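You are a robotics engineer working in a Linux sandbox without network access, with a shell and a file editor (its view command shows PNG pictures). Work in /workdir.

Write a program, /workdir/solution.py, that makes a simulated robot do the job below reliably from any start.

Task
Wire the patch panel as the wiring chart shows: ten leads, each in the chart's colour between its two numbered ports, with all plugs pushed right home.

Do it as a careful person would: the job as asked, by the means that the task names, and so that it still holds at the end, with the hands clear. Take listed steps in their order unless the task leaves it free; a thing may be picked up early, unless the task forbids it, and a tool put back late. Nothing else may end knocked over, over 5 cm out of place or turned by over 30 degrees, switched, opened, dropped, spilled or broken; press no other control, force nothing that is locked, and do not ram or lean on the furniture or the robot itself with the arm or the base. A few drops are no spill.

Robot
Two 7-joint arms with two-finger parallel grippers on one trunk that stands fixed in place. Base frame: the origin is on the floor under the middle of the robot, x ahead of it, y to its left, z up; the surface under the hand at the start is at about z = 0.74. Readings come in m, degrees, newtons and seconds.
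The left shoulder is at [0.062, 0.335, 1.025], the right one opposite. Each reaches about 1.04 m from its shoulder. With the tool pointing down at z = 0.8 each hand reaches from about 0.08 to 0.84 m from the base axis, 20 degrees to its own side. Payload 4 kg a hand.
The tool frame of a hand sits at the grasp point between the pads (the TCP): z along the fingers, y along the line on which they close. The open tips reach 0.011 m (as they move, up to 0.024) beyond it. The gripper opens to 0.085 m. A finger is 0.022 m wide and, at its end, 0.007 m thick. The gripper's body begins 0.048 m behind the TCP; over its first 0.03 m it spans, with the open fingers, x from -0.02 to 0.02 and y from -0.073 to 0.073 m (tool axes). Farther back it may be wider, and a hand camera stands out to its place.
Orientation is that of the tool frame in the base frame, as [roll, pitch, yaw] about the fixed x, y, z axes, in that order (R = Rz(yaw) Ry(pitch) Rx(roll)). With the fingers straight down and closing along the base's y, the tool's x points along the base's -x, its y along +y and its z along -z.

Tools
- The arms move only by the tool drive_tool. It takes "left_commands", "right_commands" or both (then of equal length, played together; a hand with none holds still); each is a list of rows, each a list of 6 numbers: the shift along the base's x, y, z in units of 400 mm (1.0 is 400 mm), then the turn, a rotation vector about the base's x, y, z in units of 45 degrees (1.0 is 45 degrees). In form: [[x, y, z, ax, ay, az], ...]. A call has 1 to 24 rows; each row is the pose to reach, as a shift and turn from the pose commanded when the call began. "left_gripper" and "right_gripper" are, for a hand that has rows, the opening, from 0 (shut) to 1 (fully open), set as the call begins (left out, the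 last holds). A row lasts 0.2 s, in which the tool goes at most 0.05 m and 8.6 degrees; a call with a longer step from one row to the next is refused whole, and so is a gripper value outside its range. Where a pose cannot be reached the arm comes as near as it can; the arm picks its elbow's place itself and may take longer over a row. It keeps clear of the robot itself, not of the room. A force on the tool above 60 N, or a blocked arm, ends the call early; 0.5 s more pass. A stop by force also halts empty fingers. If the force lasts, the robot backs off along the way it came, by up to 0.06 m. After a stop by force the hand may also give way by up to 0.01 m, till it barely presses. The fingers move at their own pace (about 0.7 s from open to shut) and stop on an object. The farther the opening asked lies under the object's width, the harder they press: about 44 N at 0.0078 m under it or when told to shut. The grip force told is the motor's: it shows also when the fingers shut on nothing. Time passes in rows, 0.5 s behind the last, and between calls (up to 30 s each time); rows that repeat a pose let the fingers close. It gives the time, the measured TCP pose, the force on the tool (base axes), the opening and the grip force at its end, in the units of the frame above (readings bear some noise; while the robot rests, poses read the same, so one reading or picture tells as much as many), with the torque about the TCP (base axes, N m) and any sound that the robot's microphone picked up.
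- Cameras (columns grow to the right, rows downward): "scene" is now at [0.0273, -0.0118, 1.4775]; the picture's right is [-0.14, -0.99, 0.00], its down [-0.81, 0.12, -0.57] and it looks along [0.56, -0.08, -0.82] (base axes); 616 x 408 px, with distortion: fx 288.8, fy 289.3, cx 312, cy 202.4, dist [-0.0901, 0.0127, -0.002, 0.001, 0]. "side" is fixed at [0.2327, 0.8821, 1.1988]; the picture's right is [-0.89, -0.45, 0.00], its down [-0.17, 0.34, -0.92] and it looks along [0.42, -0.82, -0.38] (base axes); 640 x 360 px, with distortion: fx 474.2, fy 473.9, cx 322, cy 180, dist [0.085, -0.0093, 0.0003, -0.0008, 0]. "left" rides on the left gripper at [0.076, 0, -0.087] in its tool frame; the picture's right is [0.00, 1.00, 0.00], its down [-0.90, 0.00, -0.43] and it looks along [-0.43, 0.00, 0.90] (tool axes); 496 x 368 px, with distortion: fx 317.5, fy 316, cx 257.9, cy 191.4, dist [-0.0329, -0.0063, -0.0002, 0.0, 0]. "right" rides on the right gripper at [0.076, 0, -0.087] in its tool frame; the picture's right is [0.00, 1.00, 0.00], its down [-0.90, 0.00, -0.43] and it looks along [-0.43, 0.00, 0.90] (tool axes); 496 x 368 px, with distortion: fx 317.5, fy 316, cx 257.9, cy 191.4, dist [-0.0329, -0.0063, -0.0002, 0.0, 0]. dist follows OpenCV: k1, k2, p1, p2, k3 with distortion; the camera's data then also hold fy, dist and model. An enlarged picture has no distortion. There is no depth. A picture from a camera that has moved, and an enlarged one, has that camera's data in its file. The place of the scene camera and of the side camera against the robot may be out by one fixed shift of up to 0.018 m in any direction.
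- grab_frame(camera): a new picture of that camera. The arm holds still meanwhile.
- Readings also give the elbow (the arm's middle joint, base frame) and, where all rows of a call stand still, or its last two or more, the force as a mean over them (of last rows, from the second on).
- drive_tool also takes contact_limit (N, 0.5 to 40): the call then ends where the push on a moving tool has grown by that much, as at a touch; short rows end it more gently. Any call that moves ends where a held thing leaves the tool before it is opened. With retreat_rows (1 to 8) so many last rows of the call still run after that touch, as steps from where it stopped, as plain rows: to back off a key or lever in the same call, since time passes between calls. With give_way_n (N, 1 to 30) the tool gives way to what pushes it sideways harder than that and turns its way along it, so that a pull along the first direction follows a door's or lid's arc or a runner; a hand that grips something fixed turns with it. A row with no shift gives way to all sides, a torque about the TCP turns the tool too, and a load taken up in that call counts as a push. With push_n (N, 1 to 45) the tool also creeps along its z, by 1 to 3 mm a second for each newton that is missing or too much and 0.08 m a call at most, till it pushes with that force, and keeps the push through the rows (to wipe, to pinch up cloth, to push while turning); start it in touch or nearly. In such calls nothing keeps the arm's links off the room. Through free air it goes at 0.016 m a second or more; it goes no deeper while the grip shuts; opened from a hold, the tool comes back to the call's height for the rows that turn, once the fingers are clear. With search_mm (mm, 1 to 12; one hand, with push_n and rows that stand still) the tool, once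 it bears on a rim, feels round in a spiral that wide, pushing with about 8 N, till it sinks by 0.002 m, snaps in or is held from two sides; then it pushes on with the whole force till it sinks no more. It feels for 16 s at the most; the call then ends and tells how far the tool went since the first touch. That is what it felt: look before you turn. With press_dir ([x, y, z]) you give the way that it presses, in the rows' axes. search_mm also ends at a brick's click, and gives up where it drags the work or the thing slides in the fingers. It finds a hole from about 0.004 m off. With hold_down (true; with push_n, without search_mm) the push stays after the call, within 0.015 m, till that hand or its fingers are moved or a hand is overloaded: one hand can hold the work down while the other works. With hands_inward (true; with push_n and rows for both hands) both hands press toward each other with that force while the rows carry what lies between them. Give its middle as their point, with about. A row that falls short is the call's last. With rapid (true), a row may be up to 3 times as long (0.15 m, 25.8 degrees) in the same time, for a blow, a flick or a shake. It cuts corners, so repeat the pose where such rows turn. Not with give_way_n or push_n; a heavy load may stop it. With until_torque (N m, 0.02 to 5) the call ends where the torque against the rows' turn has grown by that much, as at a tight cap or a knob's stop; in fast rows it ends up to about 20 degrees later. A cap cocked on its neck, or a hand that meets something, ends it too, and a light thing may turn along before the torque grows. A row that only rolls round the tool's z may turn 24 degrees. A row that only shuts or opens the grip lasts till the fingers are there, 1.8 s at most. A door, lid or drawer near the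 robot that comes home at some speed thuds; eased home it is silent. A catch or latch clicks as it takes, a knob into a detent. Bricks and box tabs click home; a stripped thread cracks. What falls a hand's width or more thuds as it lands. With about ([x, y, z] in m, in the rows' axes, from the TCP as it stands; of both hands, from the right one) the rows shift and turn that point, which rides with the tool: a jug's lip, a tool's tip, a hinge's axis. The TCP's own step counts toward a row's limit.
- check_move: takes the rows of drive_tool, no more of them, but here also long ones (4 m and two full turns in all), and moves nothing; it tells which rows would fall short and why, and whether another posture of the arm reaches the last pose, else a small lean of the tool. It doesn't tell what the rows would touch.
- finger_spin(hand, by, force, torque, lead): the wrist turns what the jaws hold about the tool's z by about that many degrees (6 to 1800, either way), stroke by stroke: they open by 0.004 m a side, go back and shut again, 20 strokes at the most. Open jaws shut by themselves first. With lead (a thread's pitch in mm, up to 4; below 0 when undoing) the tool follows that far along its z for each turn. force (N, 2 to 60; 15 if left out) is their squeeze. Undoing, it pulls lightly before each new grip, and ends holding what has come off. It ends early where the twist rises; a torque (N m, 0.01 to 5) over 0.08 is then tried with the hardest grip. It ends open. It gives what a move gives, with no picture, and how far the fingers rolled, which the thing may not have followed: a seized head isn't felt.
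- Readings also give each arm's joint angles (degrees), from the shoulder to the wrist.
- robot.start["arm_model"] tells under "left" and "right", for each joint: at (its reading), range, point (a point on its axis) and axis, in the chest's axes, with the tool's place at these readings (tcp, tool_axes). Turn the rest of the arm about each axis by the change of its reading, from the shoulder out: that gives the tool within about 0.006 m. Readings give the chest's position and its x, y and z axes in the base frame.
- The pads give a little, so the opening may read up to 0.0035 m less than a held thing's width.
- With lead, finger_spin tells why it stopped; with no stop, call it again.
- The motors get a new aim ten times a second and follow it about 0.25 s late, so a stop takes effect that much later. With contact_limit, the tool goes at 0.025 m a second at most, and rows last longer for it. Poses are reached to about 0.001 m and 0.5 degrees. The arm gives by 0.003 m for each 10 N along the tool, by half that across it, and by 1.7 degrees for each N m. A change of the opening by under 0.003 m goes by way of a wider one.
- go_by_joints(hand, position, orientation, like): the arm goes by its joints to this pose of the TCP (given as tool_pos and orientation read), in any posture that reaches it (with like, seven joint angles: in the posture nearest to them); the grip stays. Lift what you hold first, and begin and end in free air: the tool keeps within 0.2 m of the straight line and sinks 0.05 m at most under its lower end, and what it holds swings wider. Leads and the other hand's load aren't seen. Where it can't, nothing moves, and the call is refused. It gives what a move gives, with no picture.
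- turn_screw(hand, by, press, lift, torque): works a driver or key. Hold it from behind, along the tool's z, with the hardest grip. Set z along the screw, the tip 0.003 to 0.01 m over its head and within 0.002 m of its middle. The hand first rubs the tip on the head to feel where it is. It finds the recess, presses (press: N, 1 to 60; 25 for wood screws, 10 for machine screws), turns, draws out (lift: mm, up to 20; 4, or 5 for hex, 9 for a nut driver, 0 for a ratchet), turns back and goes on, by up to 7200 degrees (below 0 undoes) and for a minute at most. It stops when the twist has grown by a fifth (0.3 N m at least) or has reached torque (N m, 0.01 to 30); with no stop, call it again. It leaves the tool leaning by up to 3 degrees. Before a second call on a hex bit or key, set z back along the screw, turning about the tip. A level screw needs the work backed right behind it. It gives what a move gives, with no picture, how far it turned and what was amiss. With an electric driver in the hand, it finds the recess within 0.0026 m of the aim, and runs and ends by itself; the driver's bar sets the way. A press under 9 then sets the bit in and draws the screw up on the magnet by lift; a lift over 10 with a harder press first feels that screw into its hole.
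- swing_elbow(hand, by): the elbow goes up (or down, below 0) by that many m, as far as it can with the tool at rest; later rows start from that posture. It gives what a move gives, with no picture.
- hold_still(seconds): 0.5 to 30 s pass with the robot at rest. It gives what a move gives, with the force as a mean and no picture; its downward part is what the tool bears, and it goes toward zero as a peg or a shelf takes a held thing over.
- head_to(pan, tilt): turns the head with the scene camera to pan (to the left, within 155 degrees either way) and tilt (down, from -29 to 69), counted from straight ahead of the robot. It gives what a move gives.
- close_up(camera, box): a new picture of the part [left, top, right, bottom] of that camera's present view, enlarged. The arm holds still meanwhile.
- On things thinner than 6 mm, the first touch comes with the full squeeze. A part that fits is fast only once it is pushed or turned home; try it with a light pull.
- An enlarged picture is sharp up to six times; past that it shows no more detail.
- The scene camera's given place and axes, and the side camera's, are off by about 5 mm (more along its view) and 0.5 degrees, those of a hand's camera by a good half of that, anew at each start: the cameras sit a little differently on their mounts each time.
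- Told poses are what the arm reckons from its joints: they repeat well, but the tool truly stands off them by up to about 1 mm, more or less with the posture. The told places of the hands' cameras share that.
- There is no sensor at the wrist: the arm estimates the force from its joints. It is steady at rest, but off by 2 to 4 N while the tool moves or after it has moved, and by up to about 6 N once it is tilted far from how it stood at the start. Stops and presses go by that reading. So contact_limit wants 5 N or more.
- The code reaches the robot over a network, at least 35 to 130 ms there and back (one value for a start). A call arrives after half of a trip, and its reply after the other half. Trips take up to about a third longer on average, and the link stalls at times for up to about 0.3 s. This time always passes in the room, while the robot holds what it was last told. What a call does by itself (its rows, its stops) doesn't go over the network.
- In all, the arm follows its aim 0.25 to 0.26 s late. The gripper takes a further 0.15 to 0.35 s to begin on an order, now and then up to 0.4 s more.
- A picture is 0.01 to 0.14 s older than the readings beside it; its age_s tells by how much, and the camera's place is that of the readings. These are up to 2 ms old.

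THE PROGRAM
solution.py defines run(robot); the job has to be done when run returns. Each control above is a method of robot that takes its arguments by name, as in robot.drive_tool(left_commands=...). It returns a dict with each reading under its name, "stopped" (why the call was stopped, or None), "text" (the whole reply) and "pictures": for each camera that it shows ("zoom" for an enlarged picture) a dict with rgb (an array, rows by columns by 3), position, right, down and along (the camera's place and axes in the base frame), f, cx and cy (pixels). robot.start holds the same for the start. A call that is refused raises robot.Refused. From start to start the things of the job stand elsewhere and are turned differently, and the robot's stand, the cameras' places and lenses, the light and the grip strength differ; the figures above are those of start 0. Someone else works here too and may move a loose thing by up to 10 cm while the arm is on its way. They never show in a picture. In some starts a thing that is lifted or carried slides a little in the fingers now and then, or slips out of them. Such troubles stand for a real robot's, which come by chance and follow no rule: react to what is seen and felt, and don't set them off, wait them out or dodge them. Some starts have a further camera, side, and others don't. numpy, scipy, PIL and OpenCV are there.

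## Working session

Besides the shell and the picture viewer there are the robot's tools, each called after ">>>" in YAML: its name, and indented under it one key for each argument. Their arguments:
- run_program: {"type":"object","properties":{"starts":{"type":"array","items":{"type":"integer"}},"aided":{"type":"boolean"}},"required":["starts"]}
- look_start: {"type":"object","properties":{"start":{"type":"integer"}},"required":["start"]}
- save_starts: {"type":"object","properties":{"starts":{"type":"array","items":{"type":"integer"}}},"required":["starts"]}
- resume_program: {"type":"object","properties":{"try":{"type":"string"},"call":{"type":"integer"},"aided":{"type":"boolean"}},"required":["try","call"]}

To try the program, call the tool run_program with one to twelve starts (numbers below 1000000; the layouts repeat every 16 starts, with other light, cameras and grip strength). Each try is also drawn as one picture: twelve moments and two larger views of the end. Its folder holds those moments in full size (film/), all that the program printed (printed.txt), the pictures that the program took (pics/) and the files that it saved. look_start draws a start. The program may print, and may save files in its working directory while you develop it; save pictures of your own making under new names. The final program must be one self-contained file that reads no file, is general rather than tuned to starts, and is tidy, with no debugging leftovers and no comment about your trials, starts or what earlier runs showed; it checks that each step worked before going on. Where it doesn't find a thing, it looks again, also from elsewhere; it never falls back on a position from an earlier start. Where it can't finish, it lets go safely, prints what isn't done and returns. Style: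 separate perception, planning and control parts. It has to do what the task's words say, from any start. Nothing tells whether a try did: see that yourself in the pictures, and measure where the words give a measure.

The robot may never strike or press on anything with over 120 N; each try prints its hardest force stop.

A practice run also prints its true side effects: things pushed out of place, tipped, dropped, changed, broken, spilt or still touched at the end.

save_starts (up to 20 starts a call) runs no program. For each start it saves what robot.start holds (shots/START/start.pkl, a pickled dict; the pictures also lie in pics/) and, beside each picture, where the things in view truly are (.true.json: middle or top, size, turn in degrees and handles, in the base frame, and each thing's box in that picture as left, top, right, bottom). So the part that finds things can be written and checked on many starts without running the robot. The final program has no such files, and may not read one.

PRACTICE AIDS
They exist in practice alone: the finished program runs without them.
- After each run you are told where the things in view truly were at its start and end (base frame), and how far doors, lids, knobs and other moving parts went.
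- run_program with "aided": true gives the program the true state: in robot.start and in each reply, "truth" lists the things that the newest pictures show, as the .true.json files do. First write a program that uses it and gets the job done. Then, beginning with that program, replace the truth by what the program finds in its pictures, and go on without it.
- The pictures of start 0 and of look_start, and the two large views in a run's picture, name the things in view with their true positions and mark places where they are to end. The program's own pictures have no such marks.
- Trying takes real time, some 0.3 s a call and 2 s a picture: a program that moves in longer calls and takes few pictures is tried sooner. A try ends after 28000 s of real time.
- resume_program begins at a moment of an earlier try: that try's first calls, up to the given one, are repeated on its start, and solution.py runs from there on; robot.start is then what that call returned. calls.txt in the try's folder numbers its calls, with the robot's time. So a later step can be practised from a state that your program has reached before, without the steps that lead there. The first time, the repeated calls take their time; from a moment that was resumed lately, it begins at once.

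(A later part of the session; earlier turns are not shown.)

```bash
cd /workdir && cat src/p1_head.py src/p2_view.py
```

```text
"""Wire the patch panel as its wiring chart shows.

The program has three parts.
  Perception: finds the panel, reads the chart, calibrates the hand cameras on the sockets,
              and measures plugs on the table, in the fingers and in their sockets.
  Planning:   orders the links and chooses views, grasps, arm postures and carrying paths.
  Control:    moves the arms, checks every step and repeats the steps that failed.

Lengths are in metres and angles in degrees, in the robot's base frame.
"""
from dataclasses import dataclass

import cv2
import numpy as np
from scipy.optimize import least_squares
from scipy.spatial.transform import Rotation

UP = np.array([0.0, 0.0, 1.0])
SIDES = {"left": 1, "right": -1}
TABLE_Z = 0.74

# The panel: two rows of ports, numbered from the robot's left.
FIXTURE, TESTER = 0, 1
ROW_NAMES = ("FIXTURE", "TESTER")
PORTS = 12
LEADS = 10
PORT_PITCH = 0.032
ROW_GAP = 0.09
SOCKET_RADIUS = 0.007
PANEL_DEPTH, PANEL_WIDTH, PANEL_HEIGHT = 0.16, 0.41, 0.045
CHART_LEAN = 75.0

# A plug: pin, body and strain relief, and the cable behind them.
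PIN_LENGTH, PIN_RADIUS = 0.014, 0.002
BODY_LENGTH, BODY_RADIUS = 0.028, 0.006
RELIEF_LENGTH, RELIEF_RADII = 0.010, (0.0042, 0.003)
CABLE_LENGTH, CABLE_RADIUS = 0.25, 0.002

# The gripper, in its tool frame.
FULL_OPENING = 0.085
FINGER_REACH, FINGER_WIDTH, FINGER_THICKNESS = 0.0235, 0.022, 0.007
CAMERA_PLACE = np.array([0.076, 0.0, -0.087])
CAMERA_TILT = 25.5

# Lead colours as chroma: log(red / green), log(blue / green). Black is told by its darkness.
CHROMA = {"red": (0.90, -0.14), "green": (-0.70, -0.44), "blue": (-0.42, 0.55), "yellow": (0.13, -1.15)}
COLOURS = (*CHROMA, "black")


# ======================================================================================
# Geometry
# ======================================================================================

def unit(vector):
    return np.asarray(vector, float) / np.linalg.norm(vector)


def heading(azimuth, pitch=0.0):
    """The direction with this azimuth that points down by `pitch`."""
    azimuth, pitch = np.radians(azimuth), np.radians(pitch)
    return np.array([np.cos(azimuth) * np.cos(pitch), np.sin(azimuth) * np.cos(pitch), -np.sin(pitch)])


def wrapped(angle):
    return (angle + 180.0) % 360.0 - 180.0


def ramp(value, low, high):
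    return np.clip((value - low) / (high - low), 0.0, 1.0)


def turn(axis, angle):
    return Rotation.from_rotvec(np.asarray(axis, float) * angle, degrees=True).as_matrix()


def tool_frame(azimuth, pitch, bank=0.0):
    """Tool axes with the fingers along heading(azimuth, pitch), closing on a level line.

    Below a pitch of 90 the camera is on the hand's lower side. `bank` rolls the whole hand
    about the level direction of that azimuth."""
    z, x = heading(azimuth, pitch), heading(azimuth, pitch + 90.0)
    return turn(heading(azimuth), bank) @ np.column_stack([x, np.cross(z, x), z])


@dataclass
class Panel:
    """The middle of the panel's top face, and its turn."""
    centre: np.ndarray
    yaw: float

    @property
    def table_z(self):
        return self.centre[2] - PANEL_HEIGHT

    def point(self, ahead, left, up=0.0):
        return self.centre + heading(self.yaw) * ahead + heading(self.yaw + 90.0) * left + UP * up

    def local(self, points):
        return (np.asarray(points) - self.centre) @ turn(UP, self.yaw)

    def socket(self, row, port):
        return self.point((row - 0.5) * ROW_GAP, ((PORTS + 1) / 2 - port) * PORT_PITCH)

    def sockets(self):
        return np.array([self.socket(row, port) for row in (FIXTURE, TESTER) for port in range(1, PORTS + 1)])

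    def covers(self, points, margin=0.0):
        local = np.abs(self.local(points))
        return (local[..., 0] < PANEL_DEPTH / 2 + margin) & (local[..., 1] < PANEL_WIDTH / 2 + margin)


@dataclass
class Plug:
    """The middle of a plug's body and the direction in which its pin points."""
    colour: str
    centre: np.ndarray
    axis: np.ndarray
    score: float = 0.0

    @property
    def face(self):
        return self.centre + self.axis * BODY_LENGTH / 2

    @property
    def tip(self):
        return self.face + self.axis * PIN_LENGTH

    @property
    def azimuth(self):
        return np.degrees(np.arctan2(self.axis[1], self.axis[0]))

    @property
    def pitch(self):
        return np.degrees(np.arcsin(-self.axis[2]))

    def lowest(self):
        """The height of its lowest point."""
        ends = self.centre[2] - abs(self.axis[2]) * BODY_LENGTH / 2
        return min(ends - BODY_RADIUS * np.hypot(*self.axis[:2]), self.tip[2] - PIN_RADIUS / 2)

    def moved(self, position, axes):
        return Plug(self.colour, position + axes @ self.centre, axes @ self.axis, self.score)

    def seen_from(self, position, axes):
        return self.moved(-axes.T @ position, axes.T)


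@dataclass(frozen=True)
class Link:
    """One line of the chart: its colour and its port in each row."""
    colour: str
    ports: tuple

    def __str__(self):
        return f"{self.colour} lead, TESTER {self.ports[TESTER]} to FIXTURE {self.ports[FIXTURE]}"


# ======================================================================================
# Perception
# ======================================================================================

class View:
    """A picture and its camera. `trim` corrects the camera's mounting: a shift and a turn."""

    def __init__(self, picture, trim=np.zeros(6)):
        self.picture = picture
        self.rgb = picture["rgb"]
        axes = np.column_stack([picture[name] for name in ("right", "down", "along")])
        self.origin = np.asarray(picture["position"]) + axes @ trim[:3]
        self.axes = axes @ Rotation.from_rotvec(trim[3:]).as_matrix()
        self.focal = np.array([picture["f"], picture.get("fy", picture["f"])])
        self.middle = np.array([picture["cx"], picture["cy"]])
        self.size = np.array(self.rgb.shape[1::-1])

    def project(self, points):
        local = (np.asarray(points) - self.origin) @ self.axes
        depth = np.maximum(local[..., 2], 0.4 * np.linalg.norm(local, axis=-1))
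        x, y = local[..., 0] / depth, local[..., 1] / depth
        if self.picture.get("dist") is not None:
            k1, k2, p1, p2, k3 = self.picture["dist"]
            r2 = x * x + y * y
            gain = 1 + r2 * (k1 + r2 * (k2 + r2 * k3))
            x, y = (x * gain + 2 * p1 * x * y + p2 * (r2 + 2 * x * x),
                    y * gain + 2 * p2 * x * y + p1 * (r2 + 2 * y * y))
        return np.stack([x, y], -1) * self.focal + self.middle

    def sample(self, points):
        """The colours at a grid of points, and which of the points are in the picture."""
        pixels = self.project(points).astype(np.float32)
        colours = cv2.remap(self.rgb.astype(np.float32), pixels, None, cv2.INTER_LINEAR,
                            borderMode=cv2.BORDER_REPLICATE)
        return colours, np.all((pixels >= 0) & (pixels <= self.size - 1), axis=-1)

    def scale_at(self, point):
        """Pixels to a metre at this point."""
        return self.focal[0] / ((point - self.origin) @ self.axes[:, 2])


def plane_grid(centre, down, right, height, width, step):
    """Points on a plane, as rows along `down` and columns along `right`."""
    rows, columns = (np.arange(-round(span / step / 2), round(span / step / 2) + 1) * step
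                     for span in (height, width))
    return centre + rows[:, None, None] * down + columns[None, :, None] * right


def level_grid(centre, depth, width, step, yaw=0.0):
    """A level grid as the robot would draw it: ahead is up and left is left."""
    return plane_grid(centre, -heading(yaw), -heading(yaw + 90.0), depth, width, step)


def chroma_of(rgb):
    logs = np.log(np.asarray(rgb, np.float32) + 8.0)
    return np.stack([logs[..., 0] - logs[..., 1], logs[..., 2] - logs[..., 1]], -1)


def colour_mask(rgb, colour, ground=None):
    """How surely each pixel has a lead's colour, from 0 to 1. `ground` is the backdrop's brightness."""
    chroma = chroma_of(rgb)
    if colour == "black":
        value = rgb.max(-1).astype(np.float32)
        ground = np.percentile(value, 70) if ground is None else ground
        return ramp(value / ground, 0.62, 0.42) * ramp(np.linalg.norm(chroma, axis=-1), 0.40, 0.25)
    pure = np.array(CHROMA[colour], np.float32)
    share = chroma @ pure / (pure @ pure)
    stray = np.abs(chroma @ np.array([pure[1], -pure[0]])) / (pure @ pure)
    return ramp(share, 0.33, 0.58) * ramp(stray / np.maximum(share, 0.1), 0.75, 0.55)


# ---- the panel ----------------------------------------------------------------------

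def find_panel(view, around, spread, step):
    """The panel within `spread` of a point, by the pattern of its sockets; None if it isn't seen."""
    pattern = level_grid(np.zeros(3), ROW_GAP + 0.03, PORTS * PORT_PITCH, step)
    gaps = np.linalg.norm(pattern[:, :, None] - Panel(np.zeros(3), 0.0).sockets(), axis=-1).min(-1)
    template = ramp(gaps, SOCKET_RADIUS - step, SOCKET_RADIUS + step).astype(np.float32)
    around = np.array([around[0], around[1], TABLE_Z + PANEL_HEIGHT])
    best, panel = 0.55, None
    for yaw in np.arange(-20.0, 20.1, 1.0):
        grid = level_grid(around, ROW_GAP + 0.03 + 2 * spread[0], PORTS * PORT_PITCH + 2 * spread[1], step, yaw)
        grey = view.sample(grid)[0].mean(-1)
        _, score, _, (column, row) = cv2.minMaxLoc(cv2.matchTemplate(grey, template, cv2.TM_CCOEFF_NORMED))
        if score > best:
            best, panel = score, Panel(grid[row + template.shape[0] // 2, column + template.shape[1] // 2], yaw)
    return panel


def socket_pixel(view, socket):
    """The pixel of the middle of the dark disc near `socket`; None if no whole disc is there."""
    step = 0.0002
    for _ in range(3):
        grid = level_grid(socket, 0.023, 0.023, step)
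        colours, seen = view.sample(grid)
        if not seen.all():
            return None
        grey = colours.mean(-1)
        dark = (grey < np.percentile(grey, [10, 85]).mean()).astype(np.uint8)
        outlines = cv2.findContours(dark, cv2.RETR_EXTERNAL, cv2.CHAIN_APPROX_NONE)[0]
        if not outlines:
            return None
        outline = max(outlines, key=cv2.contourArea)
        moments = cv2.moments(outline)
        if moments["m00"] < 100:
            return None
        middle = np.array([moments["m10"], moments["m01"]]) / moments["m00"]
        socket = grid[0, 0] - step * np.array([middle[1], middle[0], 0.0])
    radii = np.linalg.norm(outline[:, 0] - middle, axis=1) * step
    if abs(radii.mean() - SOCKET_RADIUS) > 0.0008 or radii.std() > 0.0005:
        return None
    return view.project(socket)


def calibrate(pictures, panel, trim):
    """Fits the panel's pose and a hand camera's mounting to the sockets in that camera's pictures.

    Returns both, and how many sockets each picture showed."""
    sightings = []
    for picture in pictures:
        view = View(picture, trim)
        pixels = {index: socket_pixel(view, socket) for index, socket in enumerate(panel.sockets())}
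        indices = [index for index, pixel in pixels.items() if pixel is not None]
        sightings.append((picture, indices, np.array([pixels[index] for index in indices]).reshape(-1, 2)))

    def misfit(x):
        sockets = Panel(x[:3], np.degrees(x[3])).sockets()
        terms = [[(x[2] - TABLE_Z - PANEL_HEIGHT) / 0.001], x[4:7] / 0.003, x[7:10] / 0.005, x[10:] / 0.0004]
        for (picture, indices, pixels), arm_error in zip(sightings, x[10:].reshape(-1, 3)):
            errors = (View(picture, x[4:10]).project(sockets[indices] + arm_error) - pixels).ravel() / 0.2
            terms.append(errors / np.sqrt(np.sqrt(1 + (errors / 2) ** 2)))
        return np.concatenate(terms)

    guess = np.r_[panel.centre, np.radians(panel.yaw), trim, np.zeros(3 * len(pictures))]
    x = least_squares(misfit, guess, x_scale=0.001).x
    return Panel(x[:3], np.degrees(x[3])), x[4:10], [len(indices) for _, indices, _ in sightings]


# ---- the chart ----------------------------------------------------------------------

def chart_plane(panel):
    """The middle of the chart that leans back behind the panel, and its downward direction."""
    down = -heading(panel.yaw, -CHART_LEAN)
    return panel.point(0.125, 0.0, -PANEL_HEIGHT) - down * 0.145, down


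def dot_rows(dots):
    """The rows of twelve evenly spaced points among `dots`, from the top down."""
    rows = []
    for first in dots:
        for last in dots:
            span = last - first
            if span[0] < 220 or abs(span[1]) > 0.25 * span[0]:
                continue
            gaps = np.linalg.norm(np.linspace(first, last, PORTS)[:, None] - dots, axis=-1)
            if gaps.min(1).max() < 0.25 * span[0] / (PORTS - 1):
                rows.append(dots[gaps.argmin(1)])
    return sorted(rows, key=lambda row: row[:, 1].mean())


def read_chart(view, panel):
    """The chart's links; None unless the picture shows all of them beyond doubt."""
    middle, down = chart_plane(panel)
    rgb = view.sample(plane_grid(middle, down, -heading(panel.yaw + 90.0), 0.28, 0.5, 0.001))[0]
    value = rgb.min(-1)
    paper = cv2.blur(cv2.morphologyEx(cv2.blur(value, (7, 7)), cv2.MORPH_CLOSE, np.ones((41, 41))), (21, 21))
    blank = (value > 0.82 * paper).astype(np.uint8)
    _, labels, stats, _ = cv2.connectedComponentsWithStats(blank, connectivity=4)
    ink = (blank == 0) | (stats[labels, cv2.CC_STAT_AREA] < 300)
    depth = cv2.distanceTransform(ink.astype(np.uint8), cv2.DIST_L2, cv2.DIST_MASK_PRECISE)
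    count, _, _, dots = cv2.connectedComponentsWithStats((depth > 5.0).astype(np.uint8))
    rows = dot_rows(dots[1:count])
    if len(rows) != 2:
        return None
    masks = {colour: colour_mask(rgb, colour, paper) for colour in COLOURS}

    def along(mask, start, end):
        pixels = np.linspace(start, end, 40).astype(np.float32)[None]
        return cv2.remap(mask.astype(np.float32), pixels, None, cv2.INTER_LINEAR).mean()

    def colour_at(dot):
        shares = {colour: along(mask, dot - [3, 0], dot + [3, 0]) for colour, mask in masks.items()}
        return max(shares, key=shares.get) if max(shares.values()) > 0.5 else None

    tops, bottoms = ([(port, dot, colour_at(dot)) for port, dot in enumerate(row, 1)] for row in rows)
    links = []
    for port, dot, colour in tops:
        ends = [(along(masks[colour], dot, end), other) for other, end, same in bottoms if colour and same == colour]
        if ends and max(ends)[0] > 0.6:
            links.append(Link(colour, (max(ends)[1], port)))
    return links if len(links) == len({link.ports[FIXTURE] for link in links}) == LEADS else None
```

```bash
cd /workdir && cat src/p3_plugs.py
```

```text
# ---- plugs --------------------------------------------------------------------------

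def past_fingers(view, points):
    """Which points a hand camera sees above its own fingers."""
    local = (points - view.origin) @ view.axes
    return local[..., 1] < 0.125 * local[..., 2]


def behind_panel(view, points, panel):
    """Which points the panel hides or nearly hides."""
    rays = points - view.origin
    share = (panel.centre[2] - view.origin[2]) / rays[..., 2:]
    return panel.covers(view.origin + rays * share, 0.002) | panel.covers(points, 0.012)


def plug_template(azimuth):
    """A kernel, at a millimetre to the pixel, that answers to a lying plug with its cable behind it."""
    grid = level_grid(np.zeros(3), 0.06, 0.06, 0.001)
    ahead, aside = grid @ heading(azimuth), np.abs(grid @ heading(azimuth + 90.0))
    half = BODY_LENGTH / 2
    parts = ((1.0, (np.abs(ahead) < half - 0.001) & (aside < 0.005)),
             (0.25, (ahead < -half) & (ahead > -half - 0.011) & (aside < 0.0025)),
             (-0.6, (np.abs(ahead) < half + 0.008) & (aside > 0.0075) & (aside < 0.0105)),
             (-0.5, (ahead > half + 0.004) & (ahead < half + 0.012) & (aside < 0.006)),
             (-0.3, (ahead < -half - 0.007) & (ahead > -half - 0.014) & (aside > 0.0045) & (aside < 0.0075)))
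    return sum(weight * part / part.sum() for weight, part in parts).astype(np.float32)


class TableMap:
    """A hand camera's picture, laid flat at the height of plugs that lie on the table or the panel."""
    STEP = 0.001

    def __init__(self, view, panel, around, size, on_panel=False):
        height = (panel.centre[2] if on_panel else panel.table_z) + BODY_RADIUS
        self.grid = level_grid(np.array([around[0], around[1], height]), size[0], size[1], self.STEP)
        rgb, seen = view.sample(self.grid)
        seen &= past_fingers(view, self.grid)
        self.seen = seen & (panel.covers(self.grid) if on_panel else ~behind_panel(view, self.grid, panel))
        ground = np.percentile(rgb.max(-1)[self.seen], 70) if self.seen.any() else 255.0
        self.masks = {colour: colour_mask(rgb, colour, ground).astype(np.float32) for colour in COLOURS}
        self.clutter = np.max(list(self.masks.values()), axis=0)
        self.surface = self.seen if on_panel else self.table_top(rgb)

    def table_top(self, rgb):
        """The hull of what has the commonest colour: that leaves out the floor and the table's edges."""
        top = np.zeros(self.seen.shape, np.uint8)
        bright = self.seen & (self.clutter < 0.1)
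        if bright.any():
            chroma = cv2.blur(chroma_of(rgb), (3, 3))
            bare = bright & (np.linalg.norm(chroma - np.median(chroma[bright], axis=0), axis=-1) < 0.07)
            patches = cv2.findNonZero(cv2.morphologyEx(bare.astype(np.uint8), cv2.MORPH_OPEN, np.ones((9, 9))))
            if patches is not None:
                cv2.fillConvexPoly(top, cv2.convexHull(patches), 1)
        return top > 0

    def at(self, image, points, outside):
        """The values of one of the map's images at these points."""
        cells = np.round((self.grid[0, 0] - points)[..., :2] / self.STEP).astype(int)
        inside = np.all((cells >= 0) & (cells < image.shape), axis=-1)
        cells[~inside] = 0
        return np.where(inside & self.seen[cells[..., 0], cells[..., 1]], image[cells[..., 0], cells[..., 1]], outside)

    def plugs(self, colour):
        """The plugs of this colour, the clearest first."""
        mask = np.where(self.seen, self.masks[colour], 0.4).astype(np.float32)
        azimuths = np.arange(-180.0, 180.0, 10.0)
        best, index = np.full(mask.shape, -1.0, np.float32), np.zeros(mask.shape, int)
        for k, azimuth in enumerate(azimuths):
            answer = cv2.filter2D(mask, -1, plug_template(azimuth), borderType=cv2.BORDER_CONSTANT)
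            index[answer > best] = k
            best = np.maximum(best, answer)
        best[cv2.erode((self.seen & self.surface).astype(np.uint8), np.ones((11, 11)), borderValue=0) == 0] = 0.0
        best[cv2.blur(self.clutter * self.seen, (71, 71)) > 0.5] = 0.0
        plugs = []
        while best.max() > 0.68 and len(plugs) < 6:
            cell = np.unravel_index(best.argmax(), best.shape)
            plug = Plug(colour, self.grid[cell], heading(azimuths[index[cell]]), float(best[cell]))
            offsets = self.grid - plug.centre
            best[(np.abs(offsets @ plug.axis) < 0.03) & (np.abs(offsets @ np.cross(UP, plug.axis)) < 0.01)] = 0.0
            plugs.append(plug)
        return plugs


def outline_distance(view, pixels, plug, start, end, radii):
    """Pixels' distances, in metres and negative inside, from the outline of a round part of a plug."""
    angles = np.linspace(0.0, 2 * np.pi, 24, endpoint=False)
    first = unit(np.cross(plug.axis, plug.centre - view.origin))
    ring = np.outer(np.cos(angles), first) + np.outer(np.sin(angles), np.cross(plug.axis, first))
    rims = [view.project(plug.centre + plug.axis * at + ring * radius) for at, radius in zip((start, end), radii)]
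    sides = np.array([rims[1][0] - rims[0][0], rims[0][12] - rims[1][12]]) @ [[0, 1], [-1, 0]]
    sides /= np.linalg.norm(sides, axis=1, keepdims=True) + 1e-9
    normals = np.vstack([np.column_stack([np.cos(angles), np.sin(angles)]), sides, -sides])
    reach = (np.vstack(rims) @ normals.T).max(0)
    return (pixels @ normals.T - reach).max(1) / view.scale_at(plug.centre)


def plug_distance(view, pixels, plug):
    half = BODY_LENGTH / 2
    return np.minimum(outline_distance(view, pixels, plug, half, -half, (BODY_RADIUS, BODY_RADIUS)),
                      outline_distance(view, pixels, plug, -half, -half - RELIEF_LENGTH, RELIEF_RADII))


class Silhouette:
    """The pixels round a plug's supposed outline in one view, to compare other poses with."""

    def __init__(self, view, plug, blur, on_fingers=None):
        self.view, self.blur = view, blur
        scale = view.scale_at(plug.centre)
        stride = max(1, int(0.6 * blur * scale))
        span = np.arange(-0.034 * scale, 0.034 * scale, stride)
        pixels = np.round(view.project(plug.centre) + np.stack(np.meshgrid(span, span), -1).reshape(-1, 2))
        pixels = pixels[np.all((pixels >= 0) & (pixels < view.size), axis=1)]
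        mask = colour_mask(view.rgb, plug.colour).astype(np.float32)
        keep = np.abs(plug_distance(view, pixels, plug)) < 3 * blur + 0.0005
        rear = -BODY_LENGTH / 2 - RELIEF_LENGTH
        keep &= outline_distance(view, pixels, plug, rear + 0.001, rear - 0.012, (0.0045, 0.009)) > 0
        if on_fingers is not None:
            # In the shade between the fingers a plug has no colour; it is only darker than the backdrop.
            shade = int(view.project(plug.centre - plug.axis * 0.008)[1])
            value = view.rgb.max(-1).astype(np.float32)
            dark = ramp(value / np.percentile(value, 80), 0.75, 0.55)
            mask[max(shade, 0):] = np.maximum(mask, dark)[max(shade, 0):]
            keep &= ~on_fingers(pixels) | ((pixels[:, 1] < shade) & (plug.colour != "black"))
        elif plug.colour == "black":
            pin = outline_distance(view, pixels, plug, BODY_LENGTH / 2, BODY_LENGTH / 2 + PIN_LENGTH, (0.0025, 0.0025))
            keep &= (pin > 0) | (plug_distance(view, pixels, plug) < -0.0005)
        self.pixels = pixels[keep]
        columns, rows = self.pixels.astype(int).T
        self.shares = cv2.GaussianBlur(mask, (0, 0), 0.5 * blur * scale)[rows, columns]
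        self.weight = stride / scale / blur

    def misfit(self, plug):
        inside = 0.5 - 0.5 * np.tanh(plug_distance(self.view, self.pixels, plug) / (0.6 * self.blur))
        return (inside - self.shares) * self.weight

    def agreement(self, plug):
        """Near 1 where the picture shows the plug's colour inside this outline and not outside it."""
        inside = plug_distance(self.view, self.pixels, plug) < 0
        if min(inside.sum(), (~inside).sum()) < 20:
            return 0.0
        return self.shares[inside].mean() - self.shares[~inside].mean()


def fit_silhouettes(views, build, guess, scales, prior, blurs, on_fingers=None):
    """The plug `build(x)` that best matches the views, searched from coarse to fine."""
    x = np.array(guess, float)
    for blur in blurs:
        shapes = [Silhouette(view, build(x), blur, on_fingers) for view in views]
        start = x

        def misfit(steps):
            trial = start + (steps - 1.0) * scales
            return np.concatenate([shape.misfit(build(trial)) for shape in shapes] + [prior(trial)])

        x = start + (least_squares(misfit, np.ones(len(x)), diff_step=0.02, max_nfev=15).x - 1.0) * scales
    plug = build(x)
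    plug.score = min(Silhouette(view, plug, blurs[-1], on_fingers).agreement(plug) for view in views)
    return plug


def measure_lying_plug(views, guess, support_z):
    """A plug's pose from two views, given a guess of its place on a surface."""
    def build(x):
        return Plug(guess.colour, x[:3], heading(x[3], x[4]))

    def prior(x):
        gap = (build(x).lowest() - support_z) / 0.001
        return [1.5 * gap if gap < 0 else 0.5 * np.arcsinh(3 * gap), x[4] / 200.0]

    fits = []
    for pitch in (0.0, 25.0):
        rise = np.sin(np.radians(pitch)) * 0.022
        back = views[0].origin - guess.centre
        start = np.r_[guess.centre + back * rise / back[2], guess.azimuth, pitch]
        fits.append(fit_silhouettes(views, build, start, np.array([0.001] * 3 + [3.0] * 2), prior,
                                    (0.003, 0.0015, 0.0007, 0.0005)))
        if fits[-1].score > 0.8:
            break
    return max(fits, key=lambda plug: plug.score)


def obstructed(views, grasp):
    """Whether a cable or another plug lies where the fingers would come down."""
    points = grasp.footprint()
    blocked = np.ones(len(points), bool)
    for view in views:
        rgb = view.sample(points[None])[0]
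        ground = np.percentile(view.rgb.max(-1), 70)
        clutter = np.max([colour_mask(rgb, colour, ground)[0] for colour in COLOURS], axis=0) > 0.6
        blocked &= clutter & (plug_distance(view, view.project(points), grasp.plug) > 0.0015)
    return blocked.sum() > 4


def measure_seated_plug(view, expected):
    """The plug that stands in a socket; its score is low if there is none."""
    def build(x):
        return Plug(expected.colour, expected.centre + UP * x[0] + view.axes[:, 0] * x[1], expected.axis)

    return fit_silhouettes([view], build, np.zeros(2), np.full(2, 0.001), lambda x: x / [0.01, 0.002], (0.002, 0.001, 0.0005))


def measure_held_plug(view, pose, expected):
    """The pose in the tool frame of the plug between the fingers, which may have slid from `expected`."""
    position, axes = pose
    camera = (view.origin - position) @ axes
    sight = unit((expected.centre - camera) * [1, 0, 1])
    across = np.cross([0, 1, 0], sight)

    def build(x):
        centre = expected.centre + across * x[0] + sight * x[1] + np.array([0, x[2], 0])
        return Plug(expected.colour, centre, turn([0, 1, 0], x[3]) @ expected.axis).moved(position, axes)

    def prior(x):
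        return x / [0.01, 0.001, 0.001, 30.0]

    def on_fingers(pixels):
        rays = np.column_stack([(pixels - view.middle) / view.focal, np.ones(len(pixels))]) @ view.axes.T @ axes
        slope = np.minimum(rays[:, 0], -1e-6)
        enter = (FINGER_WIDTH / 2 + 0.0007 - camera[0]) / slope
        leave = np.minimum((-FINGER_WIDTH / 2 - camera[0]) / slope, (FINGER_REACH + 0.0007 - camera[2]) / rays[:, 2])
        return (enter < leave) & (np.abs(camera[1] + rays[:, 1] * leave) > BODY_RADIUS - 0.001)

    plug = fit_silhouettes([view], build, np.zeros(4), np.array([0.001] * 3 + [3.0]), prior,
                           (0.002, 0.001, 0.0005, 0.0004), on_fingers)
    return plug.seen_from(position, axes)
```

```bash
cd /workdir && cat src/p5_plan.py
```

```text
# ======================================================================================
# Planning
# ======================================================================================

# A plug that is to be inserted is gripped with the fingers at a slant to its pin. The hand can
# then pick it off the table, and it leans to one side, clear of the panel, when the pin points down.
SLANT = 60.0
LEAN_AZIMUTH = 100.0
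PICK_OPENING, RELEASE_OPENING = 0.028, 0.021
STRIP = -PANEL_DEPTH / 2 - 0.08

# Spheres round the hand, its camera and the wrist: x, y, z in the tool frame, and radius.
HAND_SHAPE = np.array([
    [0.085, 0.0, -0.105, 0.027], [0.0, 0.045, -0.06, 0.02], [0.0, -0.045, -0.06, 0.02],
    [0.0, 0.026, -0.025, 0.014], [0.0, -0.026, -0.025, 0.014], [0.0, 0.0, -0.10, 0.045],
    [-0.04, 0.0, -0.12, 0.025], [0.06, 0.025, -0.16, 0.028], [0.06, -0.025, -0.16, 0.028],
    [0.0, 0.0, -0.16, 0.05], [0.0, 0.0, -0.23, 0.05], [0.0, 0.0, -0.31, 0.05]])


class Kinematics:
    """One arm as a shoulder, an elbow and a wrist, with the lengths of the robot's own model."""

    def __init__(self, start, hand):
        model = start["arm_model"][hand]
        shoulder, elbow, wrist, tcp = (np.array(point) for point in (*model["point"][1::2], model["tcp"]))
        self.shoulder = np.array(start["chest position"]) + shoulder @ np.array(start["chest axes"])
        self.upper, self.fore, self.hand = (np.linalg.norm(link) for link in (elbow - shoulder, wrist - elbow, tcp - wrist))
        self.limits = np.array(model["range"])
        self.side = SIDES[hand]

    def posture(self, pose):
        """Joint angles for a pose, clear of their limits and with the upper arm not upright; None if there are none."""
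        options = [self.solve(pose, heading(90.0 * self.side, -up)) for up in (48.0, 40.0, 32.0, 58.0, 24.0, 70.0)]
        return max((joints for joints in options if joints is not None), key=lambda q: min(q[1], 30.0), default=None)

    def solve(self, pose, elbow_way):
        def angle(first, second, about):
            return np.degrees(np.arctan2(np.cross(first, second) @ about, first @ second))

        fingers = pose[1][:, 2]
        reach = pose[0] - fingers * self.hand - self.shoulder
        distance, line = np.linalg.norm(reach), unit(reach)
        along = (self.upper ** 2 - self.fore ** 2 + distance ** 2) / (2 * distance)
        if distance > self.upper + self.fore - 0.015 or along >= self.upper:
            return None
        elbow = line * along + unit(elbow_way - line * (elbow_way @ line)) * np.sqrt(self.upper ** 2 - along ** 2)
        upper, fore = unit(elbow), unit(reach - elbow)
        lift, bend, nod = unit(np.cross(UP, upper)), unit(np.cross(upper, fore)), unit(np.cross(fore, fingers))
        joints = np.array([angle(heading(90.0), lift, -UP), angle(UP, upper, lift), angle(lift, bend, upper),
                           angle(upper, fore, bend), angle(bend, nod, fore), angle(fore, fingers, nod),
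                           angle(nod, -pose[1][:, 1], fingers)])
        if abs(joints[4]) > 120.0:
            joints[4:] = wrapped(joints[4:] * [1, -1, 1] + [180.0, 0.0, 180.0])
        joints[::2] *= self.side
        room = np.minimum(joints - self.limits[:, 0], self.limits[:, 1] - joints).min()
        return joints if room > 4.0 else None


def clearance(pose, panel, filled=()):
    """The room between the hand and the table, the panel, the chart and the inserted plugs."""
    centres, radii = panel.local(pose[0] + HAND_SHAPE[:, :3] @ pose[1].T), HAND_SHAPE[:, 3]

    def to_box(points, low, high):
        return np.linalg.norm(np.maximum(0.0, np.maximum(np.subtract(low, points), np.subtract(points, high))), axis=1)

    corner = np.array([PANEL_DEPTH / 2, PANEL_WIDTH / 2, 0.0])
    upright = centres - np.outer(centres[:, 2] + PANEL_HEIGHT, [1 / np.tan(np.radians(CHART_LEAN)), 0, 0])
    gaps = [centres[:, 2] + PANEL_HEIGHT, to_box(centres, -corner - UP, corner),
            to_box(upright, [0.10, -0.235, -1.0], [0.3, 0.235, 0.27])]
    for row, port in filled:
        foot = panel.local(panel.socket(row, port))
        gaps.append(to_box(centres, foot, foot + UP * (BODY_LENGTH + RELIEF_LENGTH)) - BODY_RADIUS)
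    return (np.min(gaps, axis=0) - radii).min()


def plan_order(links):
    """Which hand does which link, and in what order.

    The work goes from the middle of the panel outwards, so that each hand leans over empty ports."""
    links = sorted(links, key=lambda link: sum(link.ports))
    half = len(links) // 2
    left, right = [("left", link) for link in links[half - 1::-1]], [("right", link) for link in links[half:]]
    return left[:1] + right + left[1:]


def viewpoint(target, azimuth, pitch, distance, aside=0.0):
    """The pose from which the hand camera sees `target` above the fingers."""
    axes = tool_frame(azimuth, pitch)
    camera = target - heading(azimuth, pitch - CAMERA_TILT + 12.0) * distance + axes[:, 1] * aside
    return camera - axes @ CAMERA_PLACE, axes


@dataclass
class Grasp:
    """A plug, the pose in which the hand grips it, and where the plug then is in the tool frame."""
    plug: Plug
    pose: tuple

    @property
    def held(self):
        return self.plug.seen_from(*self.pose)

    def footprint(self):
        """Points that the lowest parts of the fingers sweep as they come down and close."""
        position, axes = self.pose
        edge = np.array([position + axes @ [x, 0.0, FINGER_REACH] for x in np.linspace(-0.5, 0.5, 23) * FINGER_WIDTH])
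        edge = edge[edge[:, 2] < edge[:, 2].min() + 0.0045]
        ahead, aside = heading(self.plug.azimuth), heading(self.plug.azimuth + 90.0)
        span = (edge - edge[0]) @ ahead
        offsets = np.arange(BODY_RADIUS + 0.0025, PICK_OPENING / 2 + FINGER_THICKNESS + 0.002, 0.001)
        points = np.array([edge[0] + ahead * a + aside * b for b in np.r_[-offsets, offsets]
                           for a in np.arange(span.min() - 0.003, span.max() + 0.003, 0.001)])
        points[:, 2] = edge[:, 2].min()
        return points


def plugging_grasp(plug):
    """The grasp for inserting. The body sticks out beyond the fingers, so that it can be pushed home."""
    axes = tool_frame(plug.azimuth, plug.pitch + SLANT)
    axis = axes.T @ plug.axis
    under = np.cross([0, 1, 0], axis)
    corner = np.array([FINGER_WIDTH / 2, 0.0, FINGER_REACH])
    face = axis * ((corner * [-1, 1, 1]) @ axis + 0.004) + under * (corner @ under - 0.0047)
    return Grasp(plug, (plug.face - axes @ face, axes))


def moving_grasps(plug, depth):
    """Grasps for shifting a plug, the steepest first. The fingers end `depth` below the plug's middle."""
    azimuth = plug.azimuth + (0.0 if abs(wrapped(plug.azimuth - 180.0)) < 110.0 else 180.0)
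    grasps = []
    for pitch in (90.0, 78.0, 102.0, 66.0, 114.0):
        axes = tool_frame(azimuth, pitch)
        lowest = axes @ [np.sign(90.0 - pitch) * FINGER_WIDTH / 2, 0.0, FINGER_REACH]
        back = heading(azimuth) * np.sign(90.0 - pitch) * 0.004
        grasps.append(Grasp(plug, (plug.centre - back - UP * depth - lowest, axes)))
    return grasps


def shifted_plugs(plug):
    """Places near a plug to which it can be drawn without pushing its cable, the nearest first."""
    ahead, aside = heading(plug.azimuth), heading(plug.azimuth + 90.0)
    shifts = [(a, b) for a in np.arange(0.0, 0.11, 0.01) for b in np.arange(-0.07, 0.071, 0.01) if np.hypot(a, b) > 0.015]
    return [Plug(plug.colour, plug.centre + ahead * a + aside * b, plug.axis)
            for a, b in sorted(shifts, key=lambda shift: np.hypot(*shift))]


def holding(held, tip, axes):
    """The pose with these axes that brings the held plug's tip to a point."""
    return tip - axes @ held.tip, axes


def raised(pose, height):
    return pose[0] + UP * height, pose[1]


def azimuth_of(axes):
    return np.degrees(np.arctan2(-axes[0, 1], axes[1, 1]))


def lift_path(pose, held, panel):
    """Lifts a lead clear of the table and brings it to hang over the strip in front of the panel."""
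    hanging = panel.point(STRIP, np.clip(panel.local(pose[0])[1], -0.33, 0.33), 0.245)
    axes = tool_frame(azimuth_of(pose[1]), 85.0)
    return [raised(pose, 0.03), (pose[0] + UP * 0.16, axes), holding(held, hanging, axes)]


def laying_path(held, panel, port, side):
    """Takes a hanging lead to a TESTER socket so that its other plug comes to lie in front of the panel."""
    left = panel.local(panel.socket(TESTER, port))[1]
    stations = ((STRIP, 0.14, 0.245, 110.0, 85.0, 0.0), (STRIP + 0.005, 0.11, 0.215, 90.0, 115.0, 10.0),
                (STRIP + 0.01, 0.10, 0.185, 85.0, 145.0, 20.0), (STRIP + 0.05, 0.085, 0.115, 85.0, 150.0, 20.0),
                (-0.025, 0.05, 0.06, 92.0, 150.0, 10.0))
    return [holding(held, panel.point(ahead, left + side * aside, up),
                    tool_frame(panel.yaw + side * azimuth, pitch, -side * bank))
            for ahead, aside, up, azimuth, pitch, bank in stations]


def closing_path(pose, held, panel, port, side):
    """Takes a lead's second plug from the table to just before its FIXTURE socket."""
    left = panel.local(panel.socket(FIXTURE, port))[1]
    stations = ((-0.125, 0.04, 0.02, 120.0, 100.0), (-0.11, 0.025, 0.025, 102.0, 135.0))
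    return [raised(pose, 0.025)] + [
        holding(held, panel.point(ahead, left + side * aside, up), tool_frame(panel.yaw + side * azimuth, pitch))
        for ahead, aside, up, azimuth, pitch in stations]


def plugging_axes(held, panel, side):
    """The tool axes that point the held plug straight down."""
    slant = np.degrees(np.arctan2(-held.axis[0], held.axis[2]))
    return tool_frame(panel.yaw + side * LEAN_AZIMUTH, 90.0 + np.clip(slant, 40.0, SLANT + 6.0))


def staging_path(held, panel, side):
    """Lays a hanging lead straight along the front of the panel, where either hand can take it."""
    facing = -np.sign(held.axis[0])
    final = facing * (np.degrees(np.arctan2(-held.axis[0], held.axis[2])) - 90.0 * facing)
    stations = ((-0.08, 0.235, 30.0), (-0.05, 0.18, 25.0), (0.03, 0.11, 12.0 + final / 2), (0.11, 0.02, final),
                (0.145, BODY_RADIUS - PANEL_HEIGHT + 0.004, final))
    poses = []
    for left, up, lean in stations:
        axes = tool_frame(panel.yaw + 90.0 * side * facing, 90.0 + lean * facing)
        poses.append((panel.point(STRIP, side * left, up) - axes @ held.centre, axes))
    return poses


def rows_through(start, poses, step, swing=7.0):
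    """Poses at small, even intervals along straight lines from `start` through `poses`."""
    rows = []
    for (first, first_axes), (last, last_axes) in zip([start] + poses, poses):
        rotation = Rotation.from_matrix(last_axes @ first_axes.T).as_rotvec(degrees=True)
        count = max(1, int(np.ceil(max(np.linalg.norm(last - first) / step, np.linalg.norm(rotation) / swing))))
        rows += [(first + (last - first) * k / count, turn(rotation, k / count) @ first_axes)
                 for k in range(1, count + 1)]
    return rows
```

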